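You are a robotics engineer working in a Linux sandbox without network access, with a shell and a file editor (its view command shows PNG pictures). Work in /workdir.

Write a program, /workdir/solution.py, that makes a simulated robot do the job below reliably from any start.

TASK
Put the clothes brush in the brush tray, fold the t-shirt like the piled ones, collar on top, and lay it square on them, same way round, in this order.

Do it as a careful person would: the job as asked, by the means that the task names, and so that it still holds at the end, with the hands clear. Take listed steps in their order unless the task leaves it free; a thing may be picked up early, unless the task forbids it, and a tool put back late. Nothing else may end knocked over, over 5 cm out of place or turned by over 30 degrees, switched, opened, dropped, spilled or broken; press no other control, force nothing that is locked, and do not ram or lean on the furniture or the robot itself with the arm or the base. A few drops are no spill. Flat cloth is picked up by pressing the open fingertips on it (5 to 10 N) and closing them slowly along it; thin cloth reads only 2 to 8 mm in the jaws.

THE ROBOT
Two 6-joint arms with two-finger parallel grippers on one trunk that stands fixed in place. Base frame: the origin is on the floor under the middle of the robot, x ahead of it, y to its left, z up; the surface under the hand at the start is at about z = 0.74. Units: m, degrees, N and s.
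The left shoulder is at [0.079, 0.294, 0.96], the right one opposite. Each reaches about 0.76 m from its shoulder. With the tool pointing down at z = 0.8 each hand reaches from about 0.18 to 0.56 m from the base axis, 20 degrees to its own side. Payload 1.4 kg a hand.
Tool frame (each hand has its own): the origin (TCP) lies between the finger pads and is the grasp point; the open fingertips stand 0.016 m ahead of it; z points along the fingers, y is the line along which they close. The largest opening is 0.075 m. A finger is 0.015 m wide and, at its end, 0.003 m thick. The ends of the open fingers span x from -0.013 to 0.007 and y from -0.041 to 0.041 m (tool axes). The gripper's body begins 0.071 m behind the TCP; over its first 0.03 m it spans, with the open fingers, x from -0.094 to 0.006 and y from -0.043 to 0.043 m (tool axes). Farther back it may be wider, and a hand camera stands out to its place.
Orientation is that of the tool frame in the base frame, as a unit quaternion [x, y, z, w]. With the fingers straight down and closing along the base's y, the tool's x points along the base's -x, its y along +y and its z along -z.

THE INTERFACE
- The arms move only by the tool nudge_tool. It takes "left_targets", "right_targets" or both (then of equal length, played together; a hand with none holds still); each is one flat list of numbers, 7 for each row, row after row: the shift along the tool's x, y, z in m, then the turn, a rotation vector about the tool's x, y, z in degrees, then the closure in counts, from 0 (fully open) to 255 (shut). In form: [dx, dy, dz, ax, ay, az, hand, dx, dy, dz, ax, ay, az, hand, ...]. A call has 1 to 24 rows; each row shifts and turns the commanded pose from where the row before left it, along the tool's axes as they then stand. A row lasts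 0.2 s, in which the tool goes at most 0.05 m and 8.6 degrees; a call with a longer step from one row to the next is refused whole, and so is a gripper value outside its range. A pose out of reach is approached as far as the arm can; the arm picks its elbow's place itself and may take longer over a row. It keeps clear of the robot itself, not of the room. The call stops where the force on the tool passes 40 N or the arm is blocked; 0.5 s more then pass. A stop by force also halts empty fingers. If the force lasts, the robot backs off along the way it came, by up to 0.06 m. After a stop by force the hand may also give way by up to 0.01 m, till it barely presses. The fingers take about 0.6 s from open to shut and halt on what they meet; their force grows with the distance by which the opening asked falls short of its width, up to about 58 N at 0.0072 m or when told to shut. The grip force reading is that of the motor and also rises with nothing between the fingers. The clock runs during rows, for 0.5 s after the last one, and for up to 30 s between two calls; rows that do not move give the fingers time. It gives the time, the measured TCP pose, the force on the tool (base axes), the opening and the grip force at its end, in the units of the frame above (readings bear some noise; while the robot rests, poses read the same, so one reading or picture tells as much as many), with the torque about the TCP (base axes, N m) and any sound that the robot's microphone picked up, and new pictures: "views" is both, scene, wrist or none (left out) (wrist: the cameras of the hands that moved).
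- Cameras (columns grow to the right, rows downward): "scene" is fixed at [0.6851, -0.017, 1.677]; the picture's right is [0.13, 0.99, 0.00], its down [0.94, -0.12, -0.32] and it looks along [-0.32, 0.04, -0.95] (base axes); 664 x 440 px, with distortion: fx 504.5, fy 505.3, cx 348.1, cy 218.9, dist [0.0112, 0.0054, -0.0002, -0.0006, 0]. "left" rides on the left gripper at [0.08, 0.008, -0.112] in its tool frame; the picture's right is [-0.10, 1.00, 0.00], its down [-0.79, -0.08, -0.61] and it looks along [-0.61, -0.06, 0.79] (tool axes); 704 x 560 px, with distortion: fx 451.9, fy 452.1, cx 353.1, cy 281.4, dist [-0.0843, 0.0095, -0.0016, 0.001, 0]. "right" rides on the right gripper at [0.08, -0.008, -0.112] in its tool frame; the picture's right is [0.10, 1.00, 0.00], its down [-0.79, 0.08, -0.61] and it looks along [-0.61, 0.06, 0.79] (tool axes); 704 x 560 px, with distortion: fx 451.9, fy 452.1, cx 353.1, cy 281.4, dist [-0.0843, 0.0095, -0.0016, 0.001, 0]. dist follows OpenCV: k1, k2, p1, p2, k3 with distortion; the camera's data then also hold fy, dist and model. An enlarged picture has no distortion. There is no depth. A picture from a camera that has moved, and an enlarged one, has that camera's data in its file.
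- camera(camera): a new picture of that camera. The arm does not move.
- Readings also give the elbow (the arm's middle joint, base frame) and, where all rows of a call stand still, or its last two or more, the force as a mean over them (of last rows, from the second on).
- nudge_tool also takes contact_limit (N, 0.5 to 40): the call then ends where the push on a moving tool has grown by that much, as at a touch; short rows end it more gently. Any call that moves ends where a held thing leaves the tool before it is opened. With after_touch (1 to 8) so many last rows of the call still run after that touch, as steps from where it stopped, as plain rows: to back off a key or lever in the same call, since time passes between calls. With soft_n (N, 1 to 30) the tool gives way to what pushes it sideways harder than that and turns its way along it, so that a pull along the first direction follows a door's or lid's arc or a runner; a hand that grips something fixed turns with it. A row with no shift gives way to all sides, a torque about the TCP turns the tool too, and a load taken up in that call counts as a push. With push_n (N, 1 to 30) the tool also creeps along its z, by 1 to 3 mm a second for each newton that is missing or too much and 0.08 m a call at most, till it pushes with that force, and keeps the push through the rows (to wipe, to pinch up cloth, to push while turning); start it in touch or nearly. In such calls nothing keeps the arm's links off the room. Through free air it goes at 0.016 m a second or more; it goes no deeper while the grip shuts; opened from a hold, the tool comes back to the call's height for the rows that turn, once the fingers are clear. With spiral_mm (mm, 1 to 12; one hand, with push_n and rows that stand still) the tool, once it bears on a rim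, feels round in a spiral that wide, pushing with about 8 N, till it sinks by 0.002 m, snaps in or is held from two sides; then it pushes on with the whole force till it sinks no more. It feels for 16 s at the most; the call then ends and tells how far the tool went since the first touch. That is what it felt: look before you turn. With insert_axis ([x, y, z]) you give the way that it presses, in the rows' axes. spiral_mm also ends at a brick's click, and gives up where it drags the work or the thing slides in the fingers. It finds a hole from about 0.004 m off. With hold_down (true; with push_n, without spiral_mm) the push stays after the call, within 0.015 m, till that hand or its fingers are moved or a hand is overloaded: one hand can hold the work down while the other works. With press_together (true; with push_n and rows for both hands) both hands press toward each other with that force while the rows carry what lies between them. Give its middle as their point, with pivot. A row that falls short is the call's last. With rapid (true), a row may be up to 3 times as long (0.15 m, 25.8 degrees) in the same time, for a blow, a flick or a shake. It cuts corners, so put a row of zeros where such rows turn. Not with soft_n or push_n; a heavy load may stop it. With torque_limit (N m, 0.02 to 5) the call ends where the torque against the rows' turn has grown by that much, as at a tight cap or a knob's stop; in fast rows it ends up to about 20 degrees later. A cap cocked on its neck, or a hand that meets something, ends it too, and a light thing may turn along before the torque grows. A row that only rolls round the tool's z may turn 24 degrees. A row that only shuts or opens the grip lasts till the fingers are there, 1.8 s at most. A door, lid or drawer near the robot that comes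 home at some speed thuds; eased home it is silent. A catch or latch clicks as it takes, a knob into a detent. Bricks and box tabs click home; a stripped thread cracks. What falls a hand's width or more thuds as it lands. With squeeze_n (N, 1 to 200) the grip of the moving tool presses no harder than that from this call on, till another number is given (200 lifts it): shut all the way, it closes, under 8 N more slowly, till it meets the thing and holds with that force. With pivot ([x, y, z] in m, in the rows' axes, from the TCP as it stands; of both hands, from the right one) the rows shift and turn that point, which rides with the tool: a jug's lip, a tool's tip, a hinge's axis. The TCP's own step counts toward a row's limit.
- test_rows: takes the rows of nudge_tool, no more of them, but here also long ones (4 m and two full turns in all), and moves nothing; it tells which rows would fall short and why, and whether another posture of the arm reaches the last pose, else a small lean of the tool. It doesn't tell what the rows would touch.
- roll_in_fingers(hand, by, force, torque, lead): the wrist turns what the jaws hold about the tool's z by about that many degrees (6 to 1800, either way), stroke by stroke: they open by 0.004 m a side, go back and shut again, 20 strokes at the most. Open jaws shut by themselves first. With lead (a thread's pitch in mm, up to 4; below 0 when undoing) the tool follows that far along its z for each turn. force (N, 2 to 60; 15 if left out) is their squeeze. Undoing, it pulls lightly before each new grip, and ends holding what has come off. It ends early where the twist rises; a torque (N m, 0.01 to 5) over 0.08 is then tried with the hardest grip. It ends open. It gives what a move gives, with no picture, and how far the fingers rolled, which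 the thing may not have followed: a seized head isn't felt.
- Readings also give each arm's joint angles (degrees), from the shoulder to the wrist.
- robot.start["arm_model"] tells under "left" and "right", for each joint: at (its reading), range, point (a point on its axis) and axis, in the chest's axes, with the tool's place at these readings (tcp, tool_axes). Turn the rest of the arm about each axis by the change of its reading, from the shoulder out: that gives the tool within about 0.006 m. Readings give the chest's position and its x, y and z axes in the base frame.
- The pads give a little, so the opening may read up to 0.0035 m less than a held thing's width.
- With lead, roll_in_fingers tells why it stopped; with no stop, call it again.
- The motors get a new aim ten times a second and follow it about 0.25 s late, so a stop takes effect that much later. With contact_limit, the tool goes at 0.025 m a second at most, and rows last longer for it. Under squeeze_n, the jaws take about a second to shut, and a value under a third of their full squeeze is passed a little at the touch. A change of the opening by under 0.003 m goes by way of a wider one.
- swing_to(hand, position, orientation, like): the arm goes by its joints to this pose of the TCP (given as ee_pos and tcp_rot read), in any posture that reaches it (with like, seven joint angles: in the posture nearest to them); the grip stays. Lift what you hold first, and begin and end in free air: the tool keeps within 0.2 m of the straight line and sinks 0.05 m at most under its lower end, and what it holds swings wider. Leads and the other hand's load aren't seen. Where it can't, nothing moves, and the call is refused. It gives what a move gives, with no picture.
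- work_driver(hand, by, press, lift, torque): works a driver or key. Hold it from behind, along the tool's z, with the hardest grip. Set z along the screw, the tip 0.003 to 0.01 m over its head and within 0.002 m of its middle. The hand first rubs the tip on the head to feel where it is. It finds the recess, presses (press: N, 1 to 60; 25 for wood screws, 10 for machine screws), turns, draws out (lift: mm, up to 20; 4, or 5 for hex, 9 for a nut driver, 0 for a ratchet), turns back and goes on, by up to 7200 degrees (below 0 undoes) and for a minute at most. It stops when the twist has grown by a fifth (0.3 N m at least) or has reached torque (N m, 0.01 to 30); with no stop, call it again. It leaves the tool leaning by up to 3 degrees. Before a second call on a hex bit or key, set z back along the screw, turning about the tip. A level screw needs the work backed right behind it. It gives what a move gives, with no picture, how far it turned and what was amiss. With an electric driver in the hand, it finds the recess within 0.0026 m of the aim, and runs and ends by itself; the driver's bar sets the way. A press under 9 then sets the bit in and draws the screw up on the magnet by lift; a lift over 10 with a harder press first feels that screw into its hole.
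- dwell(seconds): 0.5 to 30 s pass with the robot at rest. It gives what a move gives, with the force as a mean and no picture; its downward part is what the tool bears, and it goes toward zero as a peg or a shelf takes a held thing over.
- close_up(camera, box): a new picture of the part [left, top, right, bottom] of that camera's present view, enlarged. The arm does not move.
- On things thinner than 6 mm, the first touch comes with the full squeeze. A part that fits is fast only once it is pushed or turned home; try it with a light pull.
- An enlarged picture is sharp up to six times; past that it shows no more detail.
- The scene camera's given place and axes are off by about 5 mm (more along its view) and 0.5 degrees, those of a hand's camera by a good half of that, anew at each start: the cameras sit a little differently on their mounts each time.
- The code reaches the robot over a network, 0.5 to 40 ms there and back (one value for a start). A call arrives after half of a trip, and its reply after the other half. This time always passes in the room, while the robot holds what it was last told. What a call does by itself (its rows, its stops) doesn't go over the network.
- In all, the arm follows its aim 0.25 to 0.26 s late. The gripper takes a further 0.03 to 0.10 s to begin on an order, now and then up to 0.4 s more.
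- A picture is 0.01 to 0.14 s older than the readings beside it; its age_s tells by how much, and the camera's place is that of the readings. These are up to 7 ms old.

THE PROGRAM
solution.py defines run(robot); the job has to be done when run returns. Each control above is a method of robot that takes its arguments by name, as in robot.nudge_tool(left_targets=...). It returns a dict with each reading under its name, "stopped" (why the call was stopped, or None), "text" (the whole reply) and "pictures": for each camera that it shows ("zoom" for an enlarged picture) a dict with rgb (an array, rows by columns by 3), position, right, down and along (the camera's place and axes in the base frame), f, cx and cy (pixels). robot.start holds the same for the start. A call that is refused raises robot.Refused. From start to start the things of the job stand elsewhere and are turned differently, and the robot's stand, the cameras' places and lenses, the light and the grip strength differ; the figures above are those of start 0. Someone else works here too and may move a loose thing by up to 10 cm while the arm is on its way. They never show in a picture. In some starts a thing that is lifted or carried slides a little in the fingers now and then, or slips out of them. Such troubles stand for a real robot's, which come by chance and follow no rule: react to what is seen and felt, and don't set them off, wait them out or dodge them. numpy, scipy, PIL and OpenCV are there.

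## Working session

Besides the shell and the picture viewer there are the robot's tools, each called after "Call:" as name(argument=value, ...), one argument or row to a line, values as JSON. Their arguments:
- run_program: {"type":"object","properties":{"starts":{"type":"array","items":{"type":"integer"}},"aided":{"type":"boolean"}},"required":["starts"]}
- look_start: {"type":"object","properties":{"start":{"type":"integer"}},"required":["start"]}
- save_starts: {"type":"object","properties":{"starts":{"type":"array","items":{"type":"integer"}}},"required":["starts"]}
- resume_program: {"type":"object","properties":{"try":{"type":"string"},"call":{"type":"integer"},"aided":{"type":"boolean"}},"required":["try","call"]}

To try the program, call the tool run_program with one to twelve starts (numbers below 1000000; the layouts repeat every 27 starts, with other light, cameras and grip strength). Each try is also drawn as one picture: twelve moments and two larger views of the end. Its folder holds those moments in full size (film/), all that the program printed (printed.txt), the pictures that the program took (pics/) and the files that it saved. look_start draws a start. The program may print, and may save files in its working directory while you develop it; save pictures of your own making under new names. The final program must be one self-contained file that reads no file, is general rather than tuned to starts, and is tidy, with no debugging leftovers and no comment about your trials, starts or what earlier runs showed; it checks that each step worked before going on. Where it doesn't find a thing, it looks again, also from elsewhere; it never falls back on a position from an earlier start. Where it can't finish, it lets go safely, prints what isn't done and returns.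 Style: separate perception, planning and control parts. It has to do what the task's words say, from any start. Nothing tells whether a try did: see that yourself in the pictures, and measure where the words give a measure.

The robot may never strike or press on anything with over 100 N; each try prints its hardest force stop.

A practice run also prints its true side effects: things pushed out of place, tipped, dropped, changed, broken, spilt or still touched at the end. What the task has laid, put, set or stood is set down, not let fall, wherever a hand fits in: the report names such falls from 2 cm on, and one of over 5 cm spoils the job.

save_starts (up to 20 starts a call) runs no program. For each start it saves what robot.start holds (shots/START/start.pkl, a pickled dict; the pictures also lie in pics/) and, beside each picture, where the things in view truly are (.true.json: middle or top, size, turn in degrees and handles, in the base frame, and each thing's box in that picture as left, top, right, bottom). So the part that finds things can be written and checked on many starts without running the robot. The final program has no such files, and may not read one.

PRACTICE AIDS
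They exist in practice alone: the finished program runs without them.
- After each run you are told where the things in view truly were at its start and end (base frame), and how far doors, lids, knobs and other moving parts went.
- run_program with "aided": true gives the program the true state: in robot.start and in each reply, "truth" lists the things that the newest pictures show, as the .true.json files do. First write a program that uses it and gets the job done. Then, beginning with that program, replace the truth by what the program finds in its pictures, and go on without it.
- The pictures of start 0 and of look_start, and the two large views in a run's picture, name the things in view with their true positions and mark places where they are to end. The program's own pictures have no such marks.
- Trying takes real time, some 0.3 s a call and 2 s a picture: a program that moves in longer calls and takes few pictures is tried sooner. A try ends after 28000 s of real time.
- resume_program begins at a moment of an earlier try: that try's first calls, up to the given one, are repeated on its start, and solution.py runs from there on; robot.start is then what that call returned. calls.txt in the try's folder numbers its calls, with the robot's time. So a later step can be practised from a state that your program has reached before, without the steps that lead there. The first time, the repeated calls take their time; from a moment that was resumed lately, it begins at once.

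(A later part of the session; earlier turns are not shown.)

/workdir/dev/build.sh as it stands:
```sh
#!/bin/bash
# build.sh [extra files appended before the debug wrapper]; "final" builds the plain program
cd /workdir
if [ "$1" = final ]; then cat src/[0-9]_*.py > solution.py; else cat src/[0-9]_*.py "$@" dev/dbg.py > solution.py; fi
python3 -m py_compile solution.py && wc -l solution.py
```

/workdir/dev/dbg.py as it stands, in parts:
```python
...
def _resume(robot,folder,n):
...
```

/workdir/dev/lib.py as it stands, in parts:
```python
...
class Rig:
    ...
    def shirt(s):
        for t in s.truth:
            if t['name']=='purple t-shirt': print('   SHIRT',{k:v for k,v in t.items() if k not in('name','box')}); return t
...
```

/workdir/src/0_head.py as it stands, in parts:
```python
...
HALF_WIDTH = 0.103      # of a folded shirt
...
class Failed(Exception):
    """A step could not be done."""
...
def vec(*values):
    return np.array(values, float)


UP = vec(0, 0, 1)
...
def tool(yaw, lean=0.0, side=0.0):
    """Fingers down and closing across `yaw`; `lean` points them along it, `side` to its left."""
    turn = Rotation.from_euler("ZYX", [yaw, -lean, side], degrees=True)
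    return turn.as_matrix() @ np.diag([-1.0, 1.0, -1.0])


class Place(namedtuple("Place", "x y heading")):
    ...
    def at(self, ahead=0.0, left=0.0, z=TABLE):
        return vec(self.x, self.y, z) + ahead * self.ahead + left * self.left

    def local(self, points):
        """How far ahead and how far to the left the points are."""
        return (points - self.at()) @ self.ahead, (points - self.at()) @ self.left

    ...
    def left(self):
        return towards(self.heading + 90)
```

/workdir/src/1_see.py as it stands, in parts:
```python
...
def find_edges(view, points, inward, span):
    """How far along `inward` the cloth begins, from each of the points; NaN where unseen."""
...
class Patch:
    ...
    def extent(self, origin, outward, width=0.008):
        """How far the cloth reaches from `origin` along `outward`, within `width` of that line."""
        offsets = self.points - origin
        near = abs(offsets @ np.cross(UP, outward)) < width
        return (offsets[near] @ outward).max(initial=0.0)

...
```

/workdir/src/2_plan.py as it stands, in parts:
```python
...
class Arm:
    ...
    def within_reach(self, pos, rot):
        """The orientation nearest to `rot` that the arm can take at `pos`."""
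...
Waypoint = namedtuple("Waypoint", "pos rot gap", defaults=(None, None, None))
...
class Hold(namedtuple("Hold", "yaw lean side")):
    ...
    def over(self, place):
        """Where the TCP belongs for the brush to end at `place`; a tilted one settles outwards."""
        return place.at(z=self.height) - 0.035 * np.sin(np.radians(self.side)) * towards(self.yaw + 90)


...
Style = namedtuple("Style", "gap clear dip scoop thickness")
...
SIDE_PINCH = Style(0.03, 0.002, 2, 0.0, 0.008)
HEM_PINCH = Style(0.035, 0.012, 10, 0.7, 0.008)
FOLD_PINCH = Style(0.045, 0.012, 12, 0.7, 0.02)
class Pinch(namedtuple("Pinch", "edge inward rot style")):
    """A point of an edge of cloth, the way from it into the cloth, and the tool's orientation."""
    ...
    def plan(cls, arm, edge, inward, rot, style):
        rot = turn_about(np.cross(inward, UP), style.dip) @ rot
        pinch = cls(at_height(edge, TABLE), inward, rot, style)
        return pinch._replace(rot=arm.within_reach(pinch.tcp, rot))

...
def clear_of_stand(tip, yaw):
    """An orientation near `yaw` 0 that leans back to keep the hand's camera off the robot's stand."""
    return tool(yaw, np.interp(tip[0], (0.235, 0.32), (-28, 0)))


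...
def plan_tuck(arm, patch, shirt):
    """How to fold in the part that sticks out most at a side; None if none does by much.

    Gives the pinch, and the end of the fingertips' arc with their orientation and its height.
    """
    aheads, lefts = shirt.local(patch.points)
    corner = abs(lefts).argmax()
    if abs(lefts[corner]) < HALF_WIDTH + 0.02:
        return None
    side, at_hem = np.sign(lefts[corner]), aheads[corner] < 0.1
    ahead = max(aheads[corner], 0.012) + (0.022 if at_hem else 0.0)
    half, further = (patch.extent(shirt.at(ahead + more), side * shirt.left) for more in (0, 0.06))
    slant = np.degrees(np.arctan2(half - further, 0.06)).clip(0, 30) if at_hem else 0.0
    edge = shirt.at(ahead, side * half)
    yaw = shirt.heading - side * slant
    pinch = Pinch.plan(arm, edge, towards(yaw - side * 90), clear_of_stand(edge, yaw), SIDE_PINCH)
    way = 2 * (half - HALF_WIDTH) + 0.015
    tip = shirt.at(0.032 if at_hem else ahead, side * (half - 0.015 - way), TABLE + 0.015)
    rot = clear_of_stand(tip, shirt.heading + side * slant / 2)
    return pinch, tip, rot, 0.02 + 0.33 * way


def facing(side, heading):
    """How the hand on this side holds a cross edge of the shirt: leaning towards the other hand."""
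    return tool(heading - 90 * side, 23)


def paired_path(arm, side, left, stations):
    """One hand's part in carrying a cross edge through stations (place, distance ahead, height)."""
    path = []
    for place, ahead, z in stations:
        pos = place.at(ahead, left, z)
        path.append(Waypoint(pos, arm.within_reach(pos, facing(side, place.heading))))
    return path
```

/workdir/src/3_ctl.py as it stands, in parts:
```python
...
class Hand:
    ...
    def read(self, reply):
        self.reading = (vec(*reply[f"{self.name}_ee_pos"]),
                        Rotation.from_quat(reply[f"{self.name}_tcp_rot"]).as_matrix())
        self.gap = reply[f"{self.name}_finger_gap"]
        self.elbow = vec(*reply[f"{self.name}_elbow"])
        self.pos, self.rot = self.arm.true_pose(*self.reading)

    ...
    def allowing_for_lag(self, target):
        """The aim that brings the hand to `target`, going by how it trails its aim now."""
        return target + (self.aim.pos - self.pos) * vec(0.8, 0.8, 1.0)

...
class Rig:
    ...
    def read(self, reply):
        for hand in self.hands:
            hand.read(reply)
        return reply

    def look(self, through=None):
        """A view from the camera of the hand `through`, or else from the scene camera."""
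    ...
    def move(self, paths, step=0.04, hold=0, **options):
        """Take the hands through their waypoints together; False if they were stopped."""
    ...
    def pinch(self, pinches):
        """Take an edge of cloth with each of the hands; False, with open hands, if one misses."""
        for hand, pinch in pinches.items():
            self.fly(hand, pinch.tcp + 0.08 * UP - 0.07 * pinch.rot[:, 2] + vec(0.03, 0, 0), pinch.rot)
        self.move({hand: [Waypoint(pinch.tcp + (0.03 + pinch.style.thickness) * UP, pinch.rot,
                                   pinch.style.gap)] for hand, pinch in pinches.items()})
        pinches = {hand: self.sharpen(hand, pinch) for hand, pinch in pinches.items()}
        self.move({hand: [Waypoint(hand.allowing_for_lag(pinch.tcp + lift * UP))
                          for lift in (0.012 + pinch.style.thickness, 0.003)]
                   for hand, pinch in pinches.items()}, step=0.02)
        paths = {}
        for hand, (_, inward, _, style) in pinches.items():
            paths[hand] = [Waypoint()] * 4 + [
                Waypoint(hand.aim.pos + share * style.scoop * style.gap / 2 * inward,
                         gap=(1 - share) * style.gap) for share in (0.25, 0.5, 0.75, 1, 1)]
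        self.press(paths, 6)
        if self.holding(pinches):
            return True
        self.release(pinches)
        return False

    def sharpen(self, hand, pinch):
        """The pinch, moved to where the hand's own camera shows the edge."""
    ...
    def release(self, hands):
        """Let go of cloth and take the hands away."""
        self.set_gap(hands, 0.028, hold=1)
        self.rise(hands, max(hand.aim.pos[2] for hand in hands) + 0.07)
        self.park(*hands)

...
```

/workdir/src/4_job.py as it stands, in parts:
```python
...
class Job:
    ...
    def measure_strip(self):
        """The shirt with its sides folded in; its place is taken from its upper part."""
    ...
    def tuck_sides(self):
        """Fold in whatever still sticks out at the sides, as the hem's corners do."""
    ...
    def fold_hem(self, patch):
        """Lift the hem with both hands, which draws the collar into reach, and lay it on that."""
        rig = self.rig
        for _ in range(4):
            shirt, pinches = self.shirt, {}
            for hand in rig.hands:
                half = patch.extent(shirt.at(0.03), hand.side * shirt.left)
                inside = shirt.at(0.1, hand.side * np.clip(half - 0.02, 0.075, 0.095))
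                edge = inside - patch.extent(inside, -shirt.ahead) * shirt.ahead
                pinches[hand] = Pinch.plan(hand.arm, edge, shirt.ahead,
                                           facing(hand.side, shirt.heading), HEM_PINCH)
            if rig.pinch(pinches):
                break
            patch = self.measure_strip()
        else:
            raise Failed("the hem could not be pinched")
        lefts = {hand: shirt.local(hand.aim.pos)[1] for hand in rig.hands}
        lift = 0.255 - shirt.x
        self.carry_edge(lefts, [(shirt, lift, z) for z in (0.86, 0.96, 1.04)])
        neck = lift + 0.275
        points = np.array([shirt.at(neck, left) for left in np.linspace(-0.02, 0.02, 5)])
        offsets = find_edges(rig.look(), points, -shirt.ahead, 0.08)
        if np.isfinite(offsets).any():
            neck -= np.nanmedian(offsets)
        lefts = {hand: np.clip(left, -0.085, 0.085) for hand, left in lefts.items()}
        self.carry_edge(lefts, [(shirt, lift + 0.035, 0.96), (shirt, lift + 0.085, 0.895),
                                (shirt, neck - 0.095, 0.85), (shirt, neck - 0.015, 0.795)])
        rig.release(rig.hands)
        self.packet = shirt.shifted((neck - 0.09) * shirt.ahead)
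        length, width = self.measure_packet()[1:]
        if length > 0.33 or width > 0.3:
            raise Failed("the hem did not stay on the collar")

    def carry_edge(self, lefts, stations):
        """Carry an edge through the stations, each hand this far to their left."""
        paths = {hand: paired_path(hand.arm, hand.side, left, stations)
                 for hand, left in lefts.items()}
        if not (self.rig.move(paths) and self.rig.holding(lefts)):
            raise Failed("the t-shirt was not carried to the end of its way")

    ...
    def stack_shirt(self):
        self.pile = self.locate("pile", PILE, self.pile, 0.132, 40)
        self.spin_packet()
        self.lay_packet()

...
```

```bash
cd /workdir; cp -r src /tmp/src_026; python3 - <<'E'
s=open('src/2_plan.py').read()
s=s.replace("HEM_PINCH = Style(0.035, 0.012, 10, 0.7, 0.008)","HEM_PINCH = Style(0.035, 0.007, 6, 0.5, 0.008)")
s=s.replace("np.interp(tip[0], (0.235, 0.32), (-28, 0))","np.interp(tip[0], (0.22, 0.32), (-33, 0))")
s=s.replace("way = 2 * (half - HALF_WIDTH) + 0.015","way = 1.4 * (half - HALF_WIDTH) + 0.005")
s=s.replace("tip = shirt.at(0.032 if at_hem else ahead,","tip = shirt.at(min(ahead, 0.042) if at_hem else ahead,")
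a=s.index('def paired_path')
s=s[:a]+'''def paired_path(arm, left, stations, rot_at):
    """One hand's part in carrying an edge through stations (place, distance ahead, height)."""
    path = []
    for place, ahead, z in stations:
        pos = place.at(ahead, left, z)
        path.append(Waypoint(pos, arm.within_reach(pos, rot_at(pos, place.heading))))
    return path


def trailing(pos, heading):
    """How a hand holds a side of the hem: it leans on as it goes, as the cloth turns over."""
    return tool(heading, np.interp(pos[0], (0.27, 0.5), (-15, 35)))


'''
open('src/2_plan.py','w').write(s)
s=open('src/3_ctl.py').read()
s=s.replace("return target + (self.aim.pos - self.pos) * vec(0.8, 0.8, 1.0)","return target + np.clip(0.8 * (self.aim.pos - self.pos), -0.012, 0.012)")
a=s.index('        self.move({hand: [Waypoint(pinch.tcp + (0.03'); b=s.index('        paths = {}\n        for hand, (_')
s=s[:a]+'''        self.move({hand: [Waypoint(pinch.tcp + (0.03 + pinch.style.thickness) * UP, pinch.rot,
                                   pinch.style.gap)] for hand, pinch in pinches.items()})
        pinches = {hand: self.sharpen(hand, pinch) for hand, pinch in pinches.items()}
        for lift in (0.018, 0.006):
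            self.move({hand: [Waypoint(hand.allowing_for_lag(pinch.tcp + lift * UP))]
                       for hand, pinch in pinches.items()}, step=0.008)
'''+s[b:]
s=s.replace("paths[hand] = [Waypoint()] * 4 + [","paths[hand] = [Waypoint()] * 5 + [")
open('src/3_ctl.py','w').write(s)
s=open('src/4_job.py').read()
a=s.index('            shirt, pinches = self.shirt, {}'); b=s.index('        rig.release(rig.hands)\n        self.packet = shirt')
s=s[:a]+'''            shirt, pinches = self.shirt, {}
            for hand in rig.hands:
                outward = hand.side * shirt.left
                half = patch.extent(shirt.at(0.04), outward)
                corner = 0.1 - patch.extent(shirt.at(0.1) + (half - 0.015) * outward, -shirt.ahead)
                inside = shirt.at(max(corner + 0.02, 0.228 - shirt.x))
                edge = inside + patch.extent(inside, outward) * outward
                pinches[hand] = Pinch.plan(hand.arm, edge, -outward,
                                           clear_of_stand(edge, shirt.heading), HEM_PINCH)
            if rig.pinch(pinches):
                break
            patch = self.measure_strip()
        else:
            raise Failed("the hem could not be pinched")
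        lefts = {hand: shirt.local(hand.aim.pos)[1] for hand in rig.hands}
        lift = 0.27 - shirt.x
        self.carry_edge(lefts, [(shirt, lift, z) for z in (0.86, 0.96, 1.04)], trailing)
        neck = lift + 0.26
        points = np.array([shirt.at(neck, left) for left in np.linspace(-0.02, 0.02, 5)])
        offsets = find_edges(rig.look(), points, -shirt.ahead, 0.08)
        if np.isfinite(offsets).any():
            neck -= np.nanmedian(offsets)
        lefts = {hand: np.clip(left, -0.085, 0.085) for hand, left in lefts.items()}
        self.carry_edge(lefts, [(shirt, lift + 0.035, 0.96), (shirt, lift + 0.085, 0.895),
                                (shirt, neck - 0.095, 0.85), (shirt, neck - 0.015, 0.795)], trailing)
'''+s[b:]
s=s.replace('''    def carry_edge(self, lefts, stations):
        """Carry an edge through the stations, each hand this far to their left."""
        paths = {hand: paired_path(hand.arm, hand.side, left, stations)
''','''    def carry_edge(self, lefts, stations, rot_at=None):
        """Carry an edge through the stations, each hand this far to their left."""
        paths = {hand: paired_path(hand.arm, left, stations, rot_at or (lambda pos, heading: facing(hand.side, heading)))
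''')
open('src/4_job.py','w').write(s)
E
cat > /tmp/x.py <<'E'
def experiment(robot):
    job=_resume(robot,'026_start0',59); job.fold_hem(job.tuck_sides()); job.stack_shirt()
E
dev/build.sh; python3 dev/mock.py; grep -A3 "=== fold_hem" /tmp/mock/log.txt | head -3; grep "sharpen [lr]" /tmp/mock/log.txt | tail -4; dev/build.sh /tmp/x.py; sed -n '58,61p' runs/026_start0/calls.txt | cut -c1-100
```

```text
1292 solution.py

===== fold_hem [] after call 86
[87] swing <fly<pinch<fold_hem t=0 real=2 
       l [0.306 0.346 0.897] e[0 0 0] a0 F[0 0 0] gap 0.027941176470588237 
      sharpen left edge [0.235 0.346 0.74 ] moved 3 mm, hold [ -3. -28.  -7.]
      sharpen right edge [0.238 0.144 0.74 ] moved 3 mm, hold [  2. -21.   9.]
      sharpen left edge [0.452 0.157 0.74 ] moved -1 mm, hold [-85.  22. -13.]
      sharpen right edge [ 0.432 -0.     0.74 ] moved 0 mm, hold [85. 22. 13.]
1294 solution.py
58 60.5 s nudge_tool
59 61.9 s swing_to
60 61.9 s camera
61 63.3 s swing_to
```

Call:
resume_program(
  try="026_start0",
  call=59,
  aided=true,
)

```text
start 0: the program ran to its end; ended at 119 s after 45 calls; force stops 0; side effects: none; picture: runs/027_start0/film.png
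truly, at the start (base frame, m): clothes brush middle [0.47, 0.14, 0.761], turned -25.0 degrees; brush tray top [0.613, -0.196, 0.744], turned -108.0 degrees; purple t-shirt middle [0.469, 0.24, 0.742], its own corners (two of the hem, then the upper outer ends) [[0.209, 0.058, 0.742], [0.209, 0.422, 0.743], [0.596, 0.515, 0.743], [0.596, -0.035, 0.743]], the middle of its top edge [0.693, 0.24, 0.742], 100% lying open; folded purple t-shirt middle [0.334, -0.216, 0.792], turned -90.0 degrees; folded purple t-shirt middle [0.334, -0.214, 0.771], turned -89.0 degrees; folded purple t-shirt middle [0.337, -0.222, 0.75], turned -91.0 degrees; brush tray middle [0.613, -0.196, 0.752], turned -108.0 degrees
truly, at the end (base frame, m): clothes brush middle [0.603, -0.196, 0.761], turned 69.0 degrees; brush tray top [0.613, -0.196, 0.744], turned -108.0 degrees; purple t-shirt middle [0.329, -0.212, 0.815], its own corners (two of the hem, then the upper outer ends) [[0.437, -0.109, 0.754], [0.406, -0.213, 0.804], [0.333, -0.172, 0.816], [0.342, -0.241, 0.81]], the middle of its top edge [0.418, -0.223, 0.827], 27% lying open; folded purple t-shirt middle [0.334, -0.216, 0.792], turned -90.0 degrees; folded purple t-shirt middle [0.334, -0.214, 0.771], turned -89.0 degrees; folded purple t-shirt middle [0.337, -0.222, 0.75], turned -91.0 degrees
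```

```bash
cd /workdir; grep -v "TRUE folded\|TRUE brush\|TRUE clothes\|swing <fly<park" runs/027_start0/log.txt | cut -c1-230 | grep -v "^       [lr] \[ *0.2[34][0-9]* *-*0.5"| head -120; ls runs/027_start0/*.jpg
```

```text
===== tuck_sides [] after call 59
[60] cam scene <observe<measure_strip<tuck_sides
        TRUE purple t-shirt {'centre': [0.474, 0.242, 0.747], 'corners': [[0.687, 0.334, 0.749], [0.218, 0.351, 0.756], [0.218, 0.143, 0.757], [0.69, 0.145, 0.745]], 'top_z': 0.768, 'neck': [0.695, 0.24, 0.742]}
     patch 10952 unseen 0
      measure_strip (0.215 0.246 -0.6) L [109, 106, 104, 104, 99, 101, 96] R [103, 103, 102, 102, 101, 99, 98]
===== fold_hem [] after call 60
[61] swing <fly<pinch<fold_hem t=63.1 real=3 
       l [0.307 0.351 0.893] e[ 5 -2 -3] a2 F[-5 -1  0] gap 0.0279
[62] swing <fly<pinch<fold_hem t=65.0 real=4 
       r [0.295 0.139 0.9  ] e[ 2 -1  1] a2 F[-7 -7 -2] gap 0.0577
[63] nudge <pinch<fold_hem<experiment t=66.9 real=9 
       l [0.234 0.345 0.797] e[-3 -2  3] a1 F[0 0 0] gap 0.035
       r [0.235 0.148 0.798] e[ 1 -3  3] a1 F[1 1 1] gap 0.0348
[64] cam left <sharpen<pinch<fold_hem
      sharpen left edge [0.229 0.352 0.74 ] moved 4 mm, hold [ -4. -30.  -7.]
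[65] cam right <sharpen<pinch<fold_hem
      sharpen right edge [0.227 0.144 0.74 ] moved 2 mm, hold [  2. -25.  10.]
[66] nudge <pinch<fold_hem<experiment t=68.0 real=18 
       l [0.235 0.344 0.773] e[-4 -1  2] a1 F[-2  1  1] gap 0.035
       r [0.233 0.151 0.776] e[ 0 -3  3] a1 F[-4 -6  4] gap 0.0348
[67] nudge <pinch<fold_hem<experiment t=68.9 real=25 
       l [0.236 0.343 0.762] e[-4 -1  2] a1 F[-3  0  2] gap 0.035
       r [0.233 0.153 0.771] e[-1 -1 11] a1 F[-2 -7 10] gap 0.0346
[68] nudge <press<pinch<fold_hem t=71.5 real=50 
       l [0.229 0.334 0.757] e[-11  -1  -2] a4 F[ 1  1 10] gap 0.0049
       r [0.23  0.164 0.772] e[-3  1 11] a2 F[-2 -7  8] gap 0.0083
[69] nudge <carry_edge<fold_hem<experiment t=74.2 real=78 
       l [0.27  0.334 1.027] e[ -1  -1 -13] a1 F[ 0  0 -1] gap 0.0047
       r [0.267 0.166 1.028] e[ -2   4 -12] a1 F[ 0 -2 -2] gap 0.0077
[70] cam scene <fold_hem<experiment
        TRUE purple t-shirt {'centre': [0.358, 0.245, 0.857], 'corners': [[0.489, 0.332, 0.747], [0.258, 0.333, 1.013], [0.255, 0.167, 1.007], [0.491, 0.144, 0.744]], 'top_z': 1.048, 'neck': [0.495, 0.238, 0.742]}
[71] nudge <carry_edge<fold_hem<experiment t=77.0 real=109 
       l [0.47  0.326 0.778] e[-12  -3 -17] a3 F[-2  0  2] gap 0.0047
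       r [0.47  0.159 0.783] e[-10  -2 -12] a2 F[0 1 2] gap 0.0049
[72] nudge <set_gap<release<fold_hem t=78.1 real=123 
       l [0.479 0.326 0.781] e[ -2  -2 -14] a1 F[1 1 1] gap 0.0274
       r [0.477 0.161 0.785] e[ -2   1 -10] a1 F[-6 -8  1] gap 0.0278
[73] nudge <rise<release<fold_hem t=79.0 real=137 
       l [0.488 0.326 0.854] e[  7  -3 -11] a2 F[ 0  0 -2] gap 0.0274
       r [0.483 0.164 0.851] e[  4   4 -14] a2 F[ 0  1 -2] gap 0.0278
[74] nudge <rise<park<release t=79.7 real=150 
       l [0.483 0.325 0.866] e[  2  -3 -14] a1 F[ 0  0 -4] gap 0.0274
       r [0.477 0.157 0.861] e[ -3  -3 -19] a2 F[6 8 0] gap 0.0278
[77] cam scene <observe<measure_packet<fold_hem
        TRUE purple t-shirt {'centre': [0.45, 0.243, 0.757], 'corners': [[0.547, 0.337, 0.78], [0.361, 0.337, 0.767], [0.366, 0.147, 0.762], [0.551, 0.146, 0.773]], 'top_z': 0.8, 'neck': [0.533, 0.245, 0.742]}
     patch 4474 unseen 0
      rectangle (0.451 0.251 3.8) 0.205 x 0.224
===== stack_shirt [] after call 77
[78] cam scene <locate<stack_shirt<experiment
     fit PILE (0.335 -0.215 0.0) -> (0.335 -0.215 0.0) 0.89
[79] swing <fly<spin_packet<stack_shirt t=84.3 real=158 
       l [0.451 0.25  0.886] e[ 0 -1  1] a3 F[-5  0 -1] gap 0.0274
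[80] nudge <spin_packet<stack_shirt<experiment t=85.4 real=161 
       l [0.446 0.252 0.778] e[-5  0  3] a1 F[0 0 1] gap 0.0598
[81] nudge <press<spin_packet<stack_shirt t=86.7 real=174 
       l [0.451 0.252 0.771] e[ 0  1 -4] a1 F[-1 -1  2] gap 0.0598
[82] nudge <press<spin_packet<stack_shirt t=92.0 real=284 
       l [0.361 0.107 0.766] e[ 4 13 -5] a4 F[1 2 9] gap 0.0597
[83] nudge <press<spin_packet<stack_shirt t=93.1 real=310 
       l [0.353 0.086 0.767] e[ 8 11 -4] a5 F[3 0 9] gap 0.0597
[84] nudge <rise<park<spin_packet t=94.2 real=334 
       l [0.352 0.073 0.875] e[ 7 -2 -5] a2 F[ 1  0 -1] gap 0.0598
[86] cam scene <observe<measure_packet<spin_packet
        TRUE purple t-shirt {'centre': [0.342, 0.086, 0.756], 'corners': [[0.412, 0.194, 0.76], [0.227, 0.168, 0.767], [0.264, -0.026, 0.773], [0.445, 0.007, 0.767]], 'top_z': 0.795, 'neck': [0.264, 0.073, 0.742]}
     patch 4672 unseen 0
      rectangle (0.329 0.085 191.0) 0.214 x 0.222
===== lay_packet [] after call 86
[87] cam scene <observe<measure_packet<lay_packet
     patch 4672 unseen 0
      rectangle (0.329 0.085 190.6) 0.214 x 0.222
[88] swing <fly<pinch<lay_packet t=97.5 real=348 
       l [0.45  0.215 0.903] e[1 2 1] a2 F[-5  0 -1] gap 0.0598
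[89] swing <fly<pinch<lay_packet t=99.2 real=350 
       r [ 0.491 -0.005  0.903] e[3 0 1] a1 F[-7 -3 -2] gap 0.0278
[90] nudge <pinch<lay_packet<stack_shirt t=100.3 real=351 
       l [0.404 0.187 0.814] e[-6  4  5] a2 F[-2  1  1] gap 0.0451
       r [0.437 0.023 0.812] e[-2  3  2] a1 F[-7 -4 -1] gap 0.0448
[91] cam left <sharpen<pinch<lay_packet
      sharpen left edge [0.42  0.179 0.74 ] moved -1 mm, hold [-74.  22. -13.]
[92] cam right <sharpen<pinch<lay_packet
      sharpen right edge [0.446 0.028 0.74 ] moved -1 mm, hold [96. 22. 13.]
[93] nudge <pinch<lay_packet<stack_shirt t=101.9 real=369 
       l [0.415 0.183 0.774] e[-1  3  1] a1 F[-4  1  2] gap 0.0451
       r [0.438 0.018 0.778] e[-3  1  3] a1 F[-5 -3  2] gap 0.0448
[94] nudge <pinch<lay_packet<stack_shirt t=102.8 real=382 
       l [0.414 0.184 0.766] e[1 3 2] a1 F[0 1 2] gap 0.0451
       r [0.44  0.02  0.768] e[-3  0  5] a1 F[-8 -5  4] gap 0.0448
[95] nudge <press<pinch<lay_packet t=105.3 real=441 
       l [0.399 0.176 0.76 ] e[ 2 -2 -4] a1 F[4 1 7] gap 0.0072
       r [0.429 0.021 0.768] e[2 3 5] a1 F[7 2 9] gap 0.0078
[96] nudge <carry_edge<lay_packet<stack_shirt t=107.4 real=485 
       l [0.393 0.174 1.036] e[10 -3 -1] a2 F[-3  1 -2] gap 0.0069
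       r [0.422 0.013 1.028] e[ 7  1 -8] a2 F[ 1  0 -3] gap 0.0075
[97] cam scene <lay_packet<stack_shirt<experiment
        TRUE purple t-shirt {'centre': [0.408, 0.099, 0.93], 'corners': [[0.397, 0.211, 0.764], [0.362, 0.201, 0.826], [0.394, -0.002, 0.946], [0.438, 0.011, 0.969]], 'top_z': 1.042, 'neck': [0.435, 0.108, 0.847]}
     fit PILE (0.335 -0.215 0.0) -> (0.335 -0.215 0.3) 0.90
     fit PILE (0.335 -0.215 0.0) -> (0.335 -0.215 0.0) 0.91
[98] nudge <carry_edge<lay_packet<stack_shirt t=109.8 real=545 
       l [ 0.441 -0.133  1.043] e[-1  2 -3] a1 F[-5  4 -2] gap 0.0069
       r [ 0.446 -0.3    1.04 ] e[ 4  2 -6] a1 F[-6  1 -2] gap 0.0075
[99] nudge <carry_edge<lay_packet<stack_shirt t=112.4 real=609 
       l [ 0.258 -0.133  0.836] e[3 1 0] a1 F[ 2 -4  4] gap 0.0068
       r [ 0.258 -0.296  0.832] e[ 3  6 -5] a2 F[ 1  2 12] gap 0.0078
[100] nudge <set_gap<release<lay_packet t=114.3 real=663 
       l [ 0.258 -0.134  0.837] e[3 0 0] a2 F[0 0 1] gap 0.0278
       r [ 0.252 -0.296  0.831] e[-4  6 -5] a3 F[ 0  1 10] gap 0.0273
[101] nudge <rise<release<lay_packet t=115.4 real=688 
       l [ 0.255 -0.137  0.902] e[ 0 -3 -4] a1 F[ 0  1 -2] gap 0.028
       r [ 0.262 -0.302  0.897] e[ 7  0 -9] a1 F[ 0  2 -2] gap 0.0276
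[104] cam scene <observe<lay_packet<stack_shirt
        TRUE purple t-shirt {'centre': [0.329, -0.212, 0.815], 'corners': [[0.443, -0.092, 0.757], [0.24, -0.118, 0.821], [0.239, -0.317, 0.818], [0.429, -0.283, 0.828]], 'top_z': 0.838, 'neck': [0.418, -0.223, 0.827]}
     patch 5377 unseen 0
runs/027_start0/v060_scene.jpg
runs/027_start0/v064_left.jpg
runs/027_start0/v065_right.jpg
runs/027_start0/v070_scene.jpg
runs/027_start0/v077_scene.jpg
runs/027_start0/v078_scene.jpg
runs/027_start0/v086_scene.jpg
runs/027_start0/v087_scene.jpg
runs/027_start0/v091_left.jpg
runs/027_start0/v092_right.jpg
runs/027_start0/v097_scene.jpg
runs/027_start0/v104_scene.jpg
```

View /workdir/runs/027_start0/film.png

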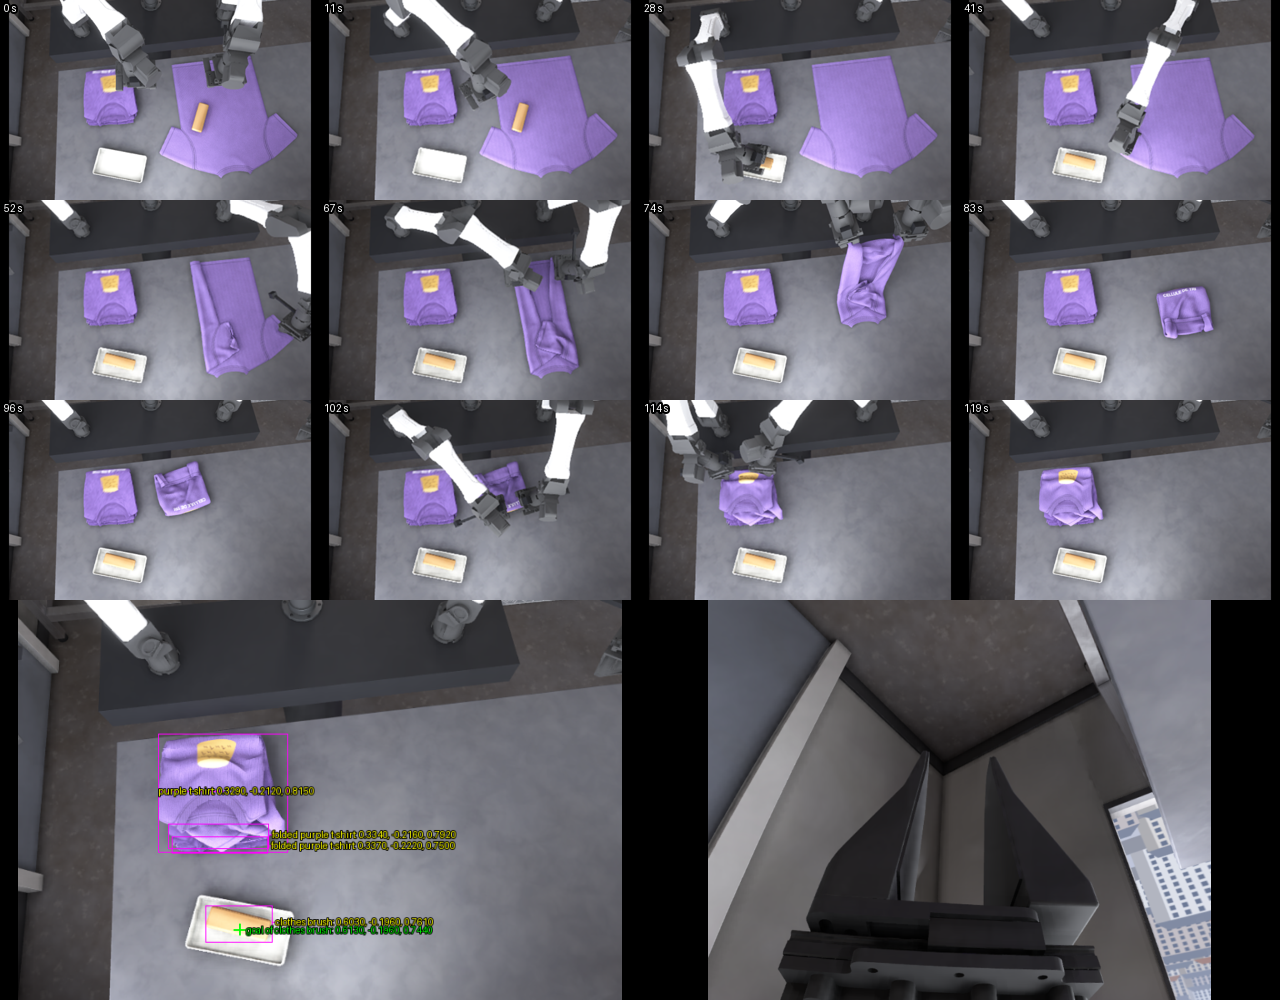

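```bash
cd /workdir; wc -l src/*.py; cat src/0_head.py src/1_see.py
```

```text
  141 src/0_head.py
  234 src/1_see.py
  254 src/2_plan.py
  225 src/3_ctl.py
  327 src/4_job.py
 1181 total
"""Put the clothes brush in its tray, fold the t-shirt and lay it on the pile.

The shirt lies face down with its collar away from the robot. Its sides are
folded in by the cuffs and its hem is folded up to the collar. The packet is
then spun half round on the table and turned over onto the pile, so that it
ends face up with the collar at the far side, like the piled ones.

Lengths are in metres and angles in degrees, in the robot's base frame.
"""
import contextlib
import functools
import itertools
from collections import namedtuple

import cv2
import numpy as np
from scipy import ndimage
from scipy.optimize import least_squares
from scipy.spatial.transform import Rotation

TABLE = 0.74
BRUSH_SIZE = (0.12, 0.042)
BRUSH_TOP = 0.779
TRAY_SIZE = (0.19, 0.10)
TRAY_TOP = 0.765
PILE_TOP = 0.802
# Left halves of outlines, as (distance towards the collar, distance to the left):
# a piled shirt's from its middle, the flat shirt's from the middle of its hem.
PILE_HALF = [(-0.122, 0.0), (-0.117, 0.09), (-0.04, 0.101), (0.07, 0.106), (0.111, 0.088),
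             (0.111, 0.0)]
SHIRT_HALF = [(0.0, 0.0), (0.0, 0.182), (0.295, 0.183), (0.28, 0.222), (0.385, 0.28),
              (0.458, 0.158), (0.488, 0.07), (0.503, 0.057), (0.486, 0.0)]
CUFF = (0.34, 0.255)    # the middle of the left cuff
CUFF_SLANT = 30         # between a cuff's edge and the shirt's length
HALF_WIDTH = 0.103      # of a folded shirt

CARRY = 0.825           # height of the TCP at which the brush just clears the tray
FULL_GAP = 0.075
CLOTH_GAP = 0.001       # shut jaws read more than this with cloth between them
TIP = 0.016             # the fingertips stand this far ahead of the TCP
# How far a hand (three wrist joints, TCP) and the scene camera (turn, shift) tend to be off.
HAND_SPREADS = [3, 2, 3, 0.005, 0.005, 0.005]
SCENE_SPREADS = [0.4, 0.4, 0.4, 0.004, 0.004, 0.009]


class Failed(Exception):
    """A step could not be done."""


# ---------------------------------------------------------------- geometry

def vec(*values):
    return np.array(values, float)


UP = vec(0, 0, 1)
FLAT = vec(1, 1, 0)


def unit(v):
    return v / np.linalg.norm(v, axis=-1, keepdims=True)


def towards(heading):
    return vec(np.cos(np.radians(heading)), np.sin(np.radians(heading)), 0)


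def heading_of(v):
    return np.degrees(np.arctan2(v[1], v[0]))


def wrapped(angle, period=360):
    return (angle + period / 2) % period - period / 2


def at_height(point, z):
    return vec(point[0], point[1], z)


def corners(xs, ys, zs):
    return np.array(list(itertools.product(xs, ys, zs)), float)


def turn_about(axis, angle):
    return Rotation.from_rotvec(unit(axis) * angle, degrees=True).as_matrix()


def rigid(turn, pivot, shift=0.0):
    """The 4x4 motion that turns by a rotation vector about `pivot` and then shifts."""
    motion = np.eye(4)
    motion[:3, :3] = Rotation.from_rotvec(turn, degrees=True).as_matrix()
    motion[:3, 3] = pivot - motion[:3, :3] @ pivot + shift
    return motion


def moved(motion, points):
    return points @ motion[:3, :3].T + motion[:3, 3]


def turn_between(first, second):
    """Rotation vector from one orientation to another, in the first one's axes."""
    return Rotation.from_matrix(first.T @ second).as_rotvec(degrees=True)


def between(first, second, share):
    """The orientation that lies this share of the way from one to another."""
    turn = Rotation.from_rotvec(share * turn_between(first, second), degrees=True)
    return first @ turn.as_matrix()


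def tool(yaw, lean=0.0, side=0.0):
    """Fingers down and closing across `yaw`; `lean` points them along it, `side` to its left."""
    turn = Rotation.from_euler("ZYX", [yaw, -lean, side], degrees=True)
    return turn.as_matrix() @ np.diag([-1.0, 1.0, -1.0])


class Place(namedtuple("Place", "x y heading")):
    """Where a thing lies on the table."""

    def at(self, ahead=0.0, left=0.0, z=TABLE):
        return vec(self.x, self.y, z) + ahead * self.ahead + left * self.left

    def local(self, points):
        """How far ahead and how far to the left the points are."""
        return (points - self.at()) @ self.ahead, (points - self.at()) @ self.left

    def shifted(self, shift):
        return Place(self.x + shift[0], self.y + shift[1], self.heading)

    def distance(self, other):
        return np.hypot(self.x - other.x, self.y - other.y)

    @property
    def ahead(self):
        return towards(self.heading)

    @property
    def left(self):
        return towards(self.heading + 90)


# -------------------------------------------------------------- perception

class View:
    """One picture, as maps of how much each pixel looks like cloth, wood or the tray."""

    def __init__(self, picture, correction, obstacles):
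        self.picture = picture
        self.correct(correction)
        rgb = cv2.GaussianBlur(picture["rgb"].astype(np.float32), (0, 0), 0.8)
        red, green, blue = cv2.split(rgb)
        level = (red + green + blue) / 3 + 10
        purple = ((red + blue) / 2 - green) / level
        cloth = np.clip((purple - 0.05) / 0.18, 0, 1)
        wood = np.clip((red - blue) / level / 0.25, 0, 1)
        glare = np.clip((np.minimum(red, green) - 240) / 10, 0, 1)
        self.maps = dict(cloth=cloth, wood=np.maximum(wood, glare), print=wood,
                         light=np.where(cloth > 0.6, np.nan, 4 * np.log(level)))
        for points in obstacles:
            self.hide(points)

    def hide(self, points):
        """Leave out what the convex hull of these points covers."""
        column, row, ahead = self.project(points)
        if ahead.sum() > 2:
            hull = cv2.convexHull(np.int32([column[ahead], row[ahead]]).T)
            for image in self.maps.values():
                cv2.fillConvexPoly(image, hull, np.nan)
        return self

    def correct(self, motion):
        """Take the camera to be this motion away from its given place."""
        axes = np.array([self.picture[name] for name in ("right", "down", "along")])
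        self.eye = moved(motion, np.array(self.picture["position"]))
        self.axes = axes @ motion[:3, :3].T

    def project(self, points):
        """Column and row of each point, and whether it lies in front of the camera."""
        camera = self.picture
        local = np.float32(points - self.eye) @ np.float32(self.axes.T)
        depth = np.maximum(local[..., 2], 1e-3)
        x, y = local[..., 0] / depth, local[..., 1] / depth
        ahead = x * x + y * y < 4
        r2 = np.minimum(x * x + y * y, 4)
        k1, k2, p1, p2, k3 = np.float32(camera.get("dist", np.zeros(5)))
        gain = 1 + r2 * (k1 + r2 * (k2 + r2 * k3))
        x, y = (x * gain + 2 * p1 * x * y + p2 * (r2 + 2 * x * x),
                y * gain + 2 * p2 * x * y + p1 * (r2 + 2 * y * y))
        return (x * camera["f"] + camera["cx"],
                y * camera.get("fy", camera["f"]) + camera["cy"], ahead)

    def sample(self, look, points):
        """The map `look` at these points; NaN where they cannot be seen."""
        image = self.maps[look]
        column, row, ahead = self.project(points)
        seen = (ahead & (column >= 0) & (row >= 0)
                & (column < image.shape[1] - 1) & (row < image.shape[0] - 1))
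        values = image[np.int32(np.where(seen, row + 0.5, 0)),
                       np.int32(np.where(seen, column + 0.5, 0))]
        return np.where(seen, values, np.nan)


def mean_seen(values, axis, share=0.0):
    """Mean of the values seen, scaled down where less than `share` of them are."""
    count = np.isfinite(values).sum(axis)
    return np.nansum(values, axis) / np.maximum(count, max(share * values.shape[axis], 1))


def find_edges(view, points, inward, span):
    """How far along `inward` the cloth begins, from each of the points; NaN where unseen."""
    pitch, width = 0.001, 6
    steps = np.arange(-span - width * pitch, span + width * pitch, pitch)
    cloth = view.sample("cloth", points[:, None] + steps[:, None] * inward[..., None, :])
    means = np.lib.stride_tricks.sliding_window_view(cloth, width, axis=1).mean(-1)
    rise = np.nan_to_num(means[:, width:] - means[:, :-width])
    offsets = steps[rise.argmax(1) + width] - pitch / 2
    return np.where(rise.max(1) > 0.4, offsets, np.nan)


class Shape:
    """An upright thing, known by its outline (clockwise from above), height and look."""

    def __init__(self, corners, heights, look, spacing, contrast, depths=(1,)):
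        self.depths = depths
        self.bottom, self.top = heights
        self.look, self.contrast = look, contrast
        points, normals = [], []
        for start, end in itertools.pairwise(np.array(corners)):
            count = max(1, round(np.linalg.norm(end - start) / spacing))
            along = unit(end - start)
            points += [start + (end - start) * (k + 0.5) / count for k in range(count)]
            normals += [(-along[1], along[0])] * count
        self.points = np.array(points) @ [1, 1j]
        self.normals = np.array(normals) @ [1, 1j]

    @classmethod
    def box(cls, size, *rest):
        signs = np.array([(-1, -1), (-1, 1), (1, 1), (1, -1), (-1, -1)])
        return cls(signs * size / 2, *rest)

    def outline(self, place):
        """Points of the outline at `place`, and the inward direction at each."""
        points = np.array([place.at(p.real, p.imag, self.top) for p in self.points])
        return points, np.array([-n.real * place.ahead - n.imag * place.left for n in self.normals])

    def score(self, view, places, margin):
        """For each place, how much more the look shows just inside the silhouette than outside."""
        turn = np.exp(1j * np.radians(places[:, 2:]))
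        points = places[:, :1] + 1j * places[:, 1:2] + turn * self.points
        normals = turn * self.normals
        eye = complex(*view.eye[:2])
        z = np.where(((eye - points) * normals.conj()).real > 0, self.bottom, self.top)

        def sample(offset):
            spots = points + offset * normals
            return view.sample(self.look, np.stack([spots.real, spots.imag, z], -1))

        inside = np.fmax.reduce([sample(-share * margin) for share in self.depths])
        return mean_seen(np.clip(inside - sample(margin), -1, 1), 1, share=0.7)

    def fit(self, view, near, span, swing):
        """The best place within `span` and `swing` of the place `near`, and its score."""
        best, step, turn = np.array(near, float), 0.012, min(swing, 10.0)
        shifts = np.arange(-span, span + 1e-6, step)
        turns = np.arange(-swing, swing + 1e-6, turn)
        for margin in (0.012, 0.007, 0.004, 0.003):
            places = best + np.stack(np.meshgrid(shifts, shifts, turns), -1).reshape(-1, 3)
            scores = np.concatenate([self.score(view, part, margin)
                                     for part in np.array_split(places, len(places) // 2000 + 1)])
            best = places[scores.argmax()]
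            step, turn = step / 2.5, turn / 2.5
            shifts, turns = np.arange(-3, 4) * step, np.arange(-3, 4) * turn
        return Place(*best), self.score(view, best[None], 0.007)[0]

    def find(self, view, near, span, swing):
        """That best place; None if the fit is poor."""
        place, score = self.fit(view, near, span, swing)
        return place if score > self.contrast else None

    def follow(self, view, place):
        """`place`, unless the view, which may be partly hidden, shows the thing elsewhere."""
        elsewhere, score = self.fit(view, place, 0.132, 40)
        return elsewhere if score > max(0.5, self.fit(view, place, 0.012, 4)[1] + 0.25) else place


def mirrored(half):
    return half + [(ahead, -left) for ahead, left in half[-2::-1]]


LYING = (TABLE, TABLE + 0.003)
SHIRT = Shape(mirrored(SHIRT_HALF), LYING, "cloth", 0.012, 0.5)
SHIRT_LEFT = Shape([(0.0, -0.08)] + SHIRT_HALF[1:], LYING, "cloth", 0.015, 0.4)
PILE = Shape(mirrored(PILE_HALF), (TABLE + 0.012, PILE_TOP - 0.007), "cloth", 0.02, 0.6)
BRUSH = Shape.box(vec(*BRUSH_SIZE), (BRUSH_TOP - 0.018, BRUSH_TOP), "wood", 0.012, 0.35)
TRAY = Shape.box(vec(*TRAY_SIZE), (TABLE + 0.01, TRAY_TOP), "light", 0.018, 0.72, (0.2, 0.6, 1, 2))


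class Patch:
    """The piece of cloth round `centre`, whatever its shape, as points that fill it.

    Later views fill in what earlier ones do not show; `unseen` is where its rim stays unknown.
    """

    def __init__(self, views, centre):
        steps = np.arange(-0.36, 0.36, 0.003)
        grid = centre + np.stack(np.meshgrid(steps, steps, [0.0]), -1)[:, :, 0]
        cloth = np.full(grid.shape[:2], np.nan)
        for view in views:
            cloth = np.where(np.isnan(cloth), view.sample("cloth", grid), cloth)
        pieces, _ = ndimage.label(ndimage.binary_opening(cloth > 0.5, iterations=2))
        middle = pieces[(np.linalg.norm(grid - centre, axis=-1) < 0.1) & (pieces > 0)]
        piece = ndimage.binary_fill_holes(pieces == np.bincount(middle, minlength=2)[1:].argmax() + 1)
        self.points = grid[piece] if middle.size else np.empty((0, 3))
        self.unseen = grid[ndimage.binary_dilation(piece) & ~piece & np.isnan(cloth)]

    def extent(self, origin, outward, width=0.008):
        """How far the cloth reaches from `origin` along `outward`, within `width` of that line."""
        offsets = self.points - origin
        near = abs(offsets @ np.cross(UP, outward)) < width
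        return (offsets[near] @ outward).max(initial=0.0)

    def rectangle(self, heading):
        """The place, length and width of the rectangle round the cloth that is nearest `heading`."""
        (x, y), size, angle = cv2.minAreaRect(np.float32(self.points[:, :2]))
        place = Place(x, y, heading + wrapped(angle - heading, 90))
        return (place, *(np.ptp(offsets) for offsets in place.local(self.points)))


Shot = namedtuple("Shot", "view correction")    # correction: camera errors -> its motion


def calibrate(shots, shirt, spreads):
    """The errors that make the flat shirt's outline agree best with all the shots.

    `spreads` tells how large each error is expected to be. None if no good fit is found.
    """
    spreads = np.concatenate([spreads, [0.02, 0.02, 2.0]])
    points, inward = SHIRT.outline(shirt)

    def shirt_motion(errors):
        return rigid(errors[-1] * UP, points.mean(0), vec(*errors[-3:-1], 0))

    def misses(scaled, sightings):
        errors = scaled * spreads
        back = np.linalg.inv(shirt_motion(errors))
        result = []
        for shot, seen, found, weights in sightings:
            motion = back @ shot.correction(errors)
            eye = moved(motion, np.array(shot.view.picture["position"]))
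            rays = moved(motion, found) - eye
            hits = eye + rays * (SHIRT.top - eye[2]) / rays[:, 2:]
            result.append(((hits - points[seen]) * inward[seen]).sum(1) * weights)
        return np.concatenate(result)

    def costs(scaled, sightings):
        miss = misses(scaled, sightings)
        return np.concatenate([0.3 * np.sign(miss) * np.sqrt(np.log1p(miss ** 2)), scaled])

    scaled = np.zeros(len(spreads))
    for span in (0.05, 0.025, 0.012, 0.008):
        errors, sightings = scaled * spreads, []
        expected = moved(shirt_motion(errors), points)
        for shot in shots:
            motion = shot.correction(errors)
            shot.view.correct(motion)
            offsets = find_edges(shot.view, expected, inward, span)
            seen = np.isfinite(offsets)
            found = (expected + offsets[:, None] * inward)[seen]
            slant = np.linalg.norm(found - shot.view.eye, axis=1) / (shot.view.eye[2] - TABLE)
            sightings.append((shot, seen, moved(np.linalg.inv(motion), found),
                              1 / (0.15 * span * slant)))
        scaled = least_squares(costs, scaled, args=(sightings,), max_nfev=15).x
    return (scaled * spreads)[:-3] if np.median(abs(misses(scaled, sightings))) < 1.5 else None
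```

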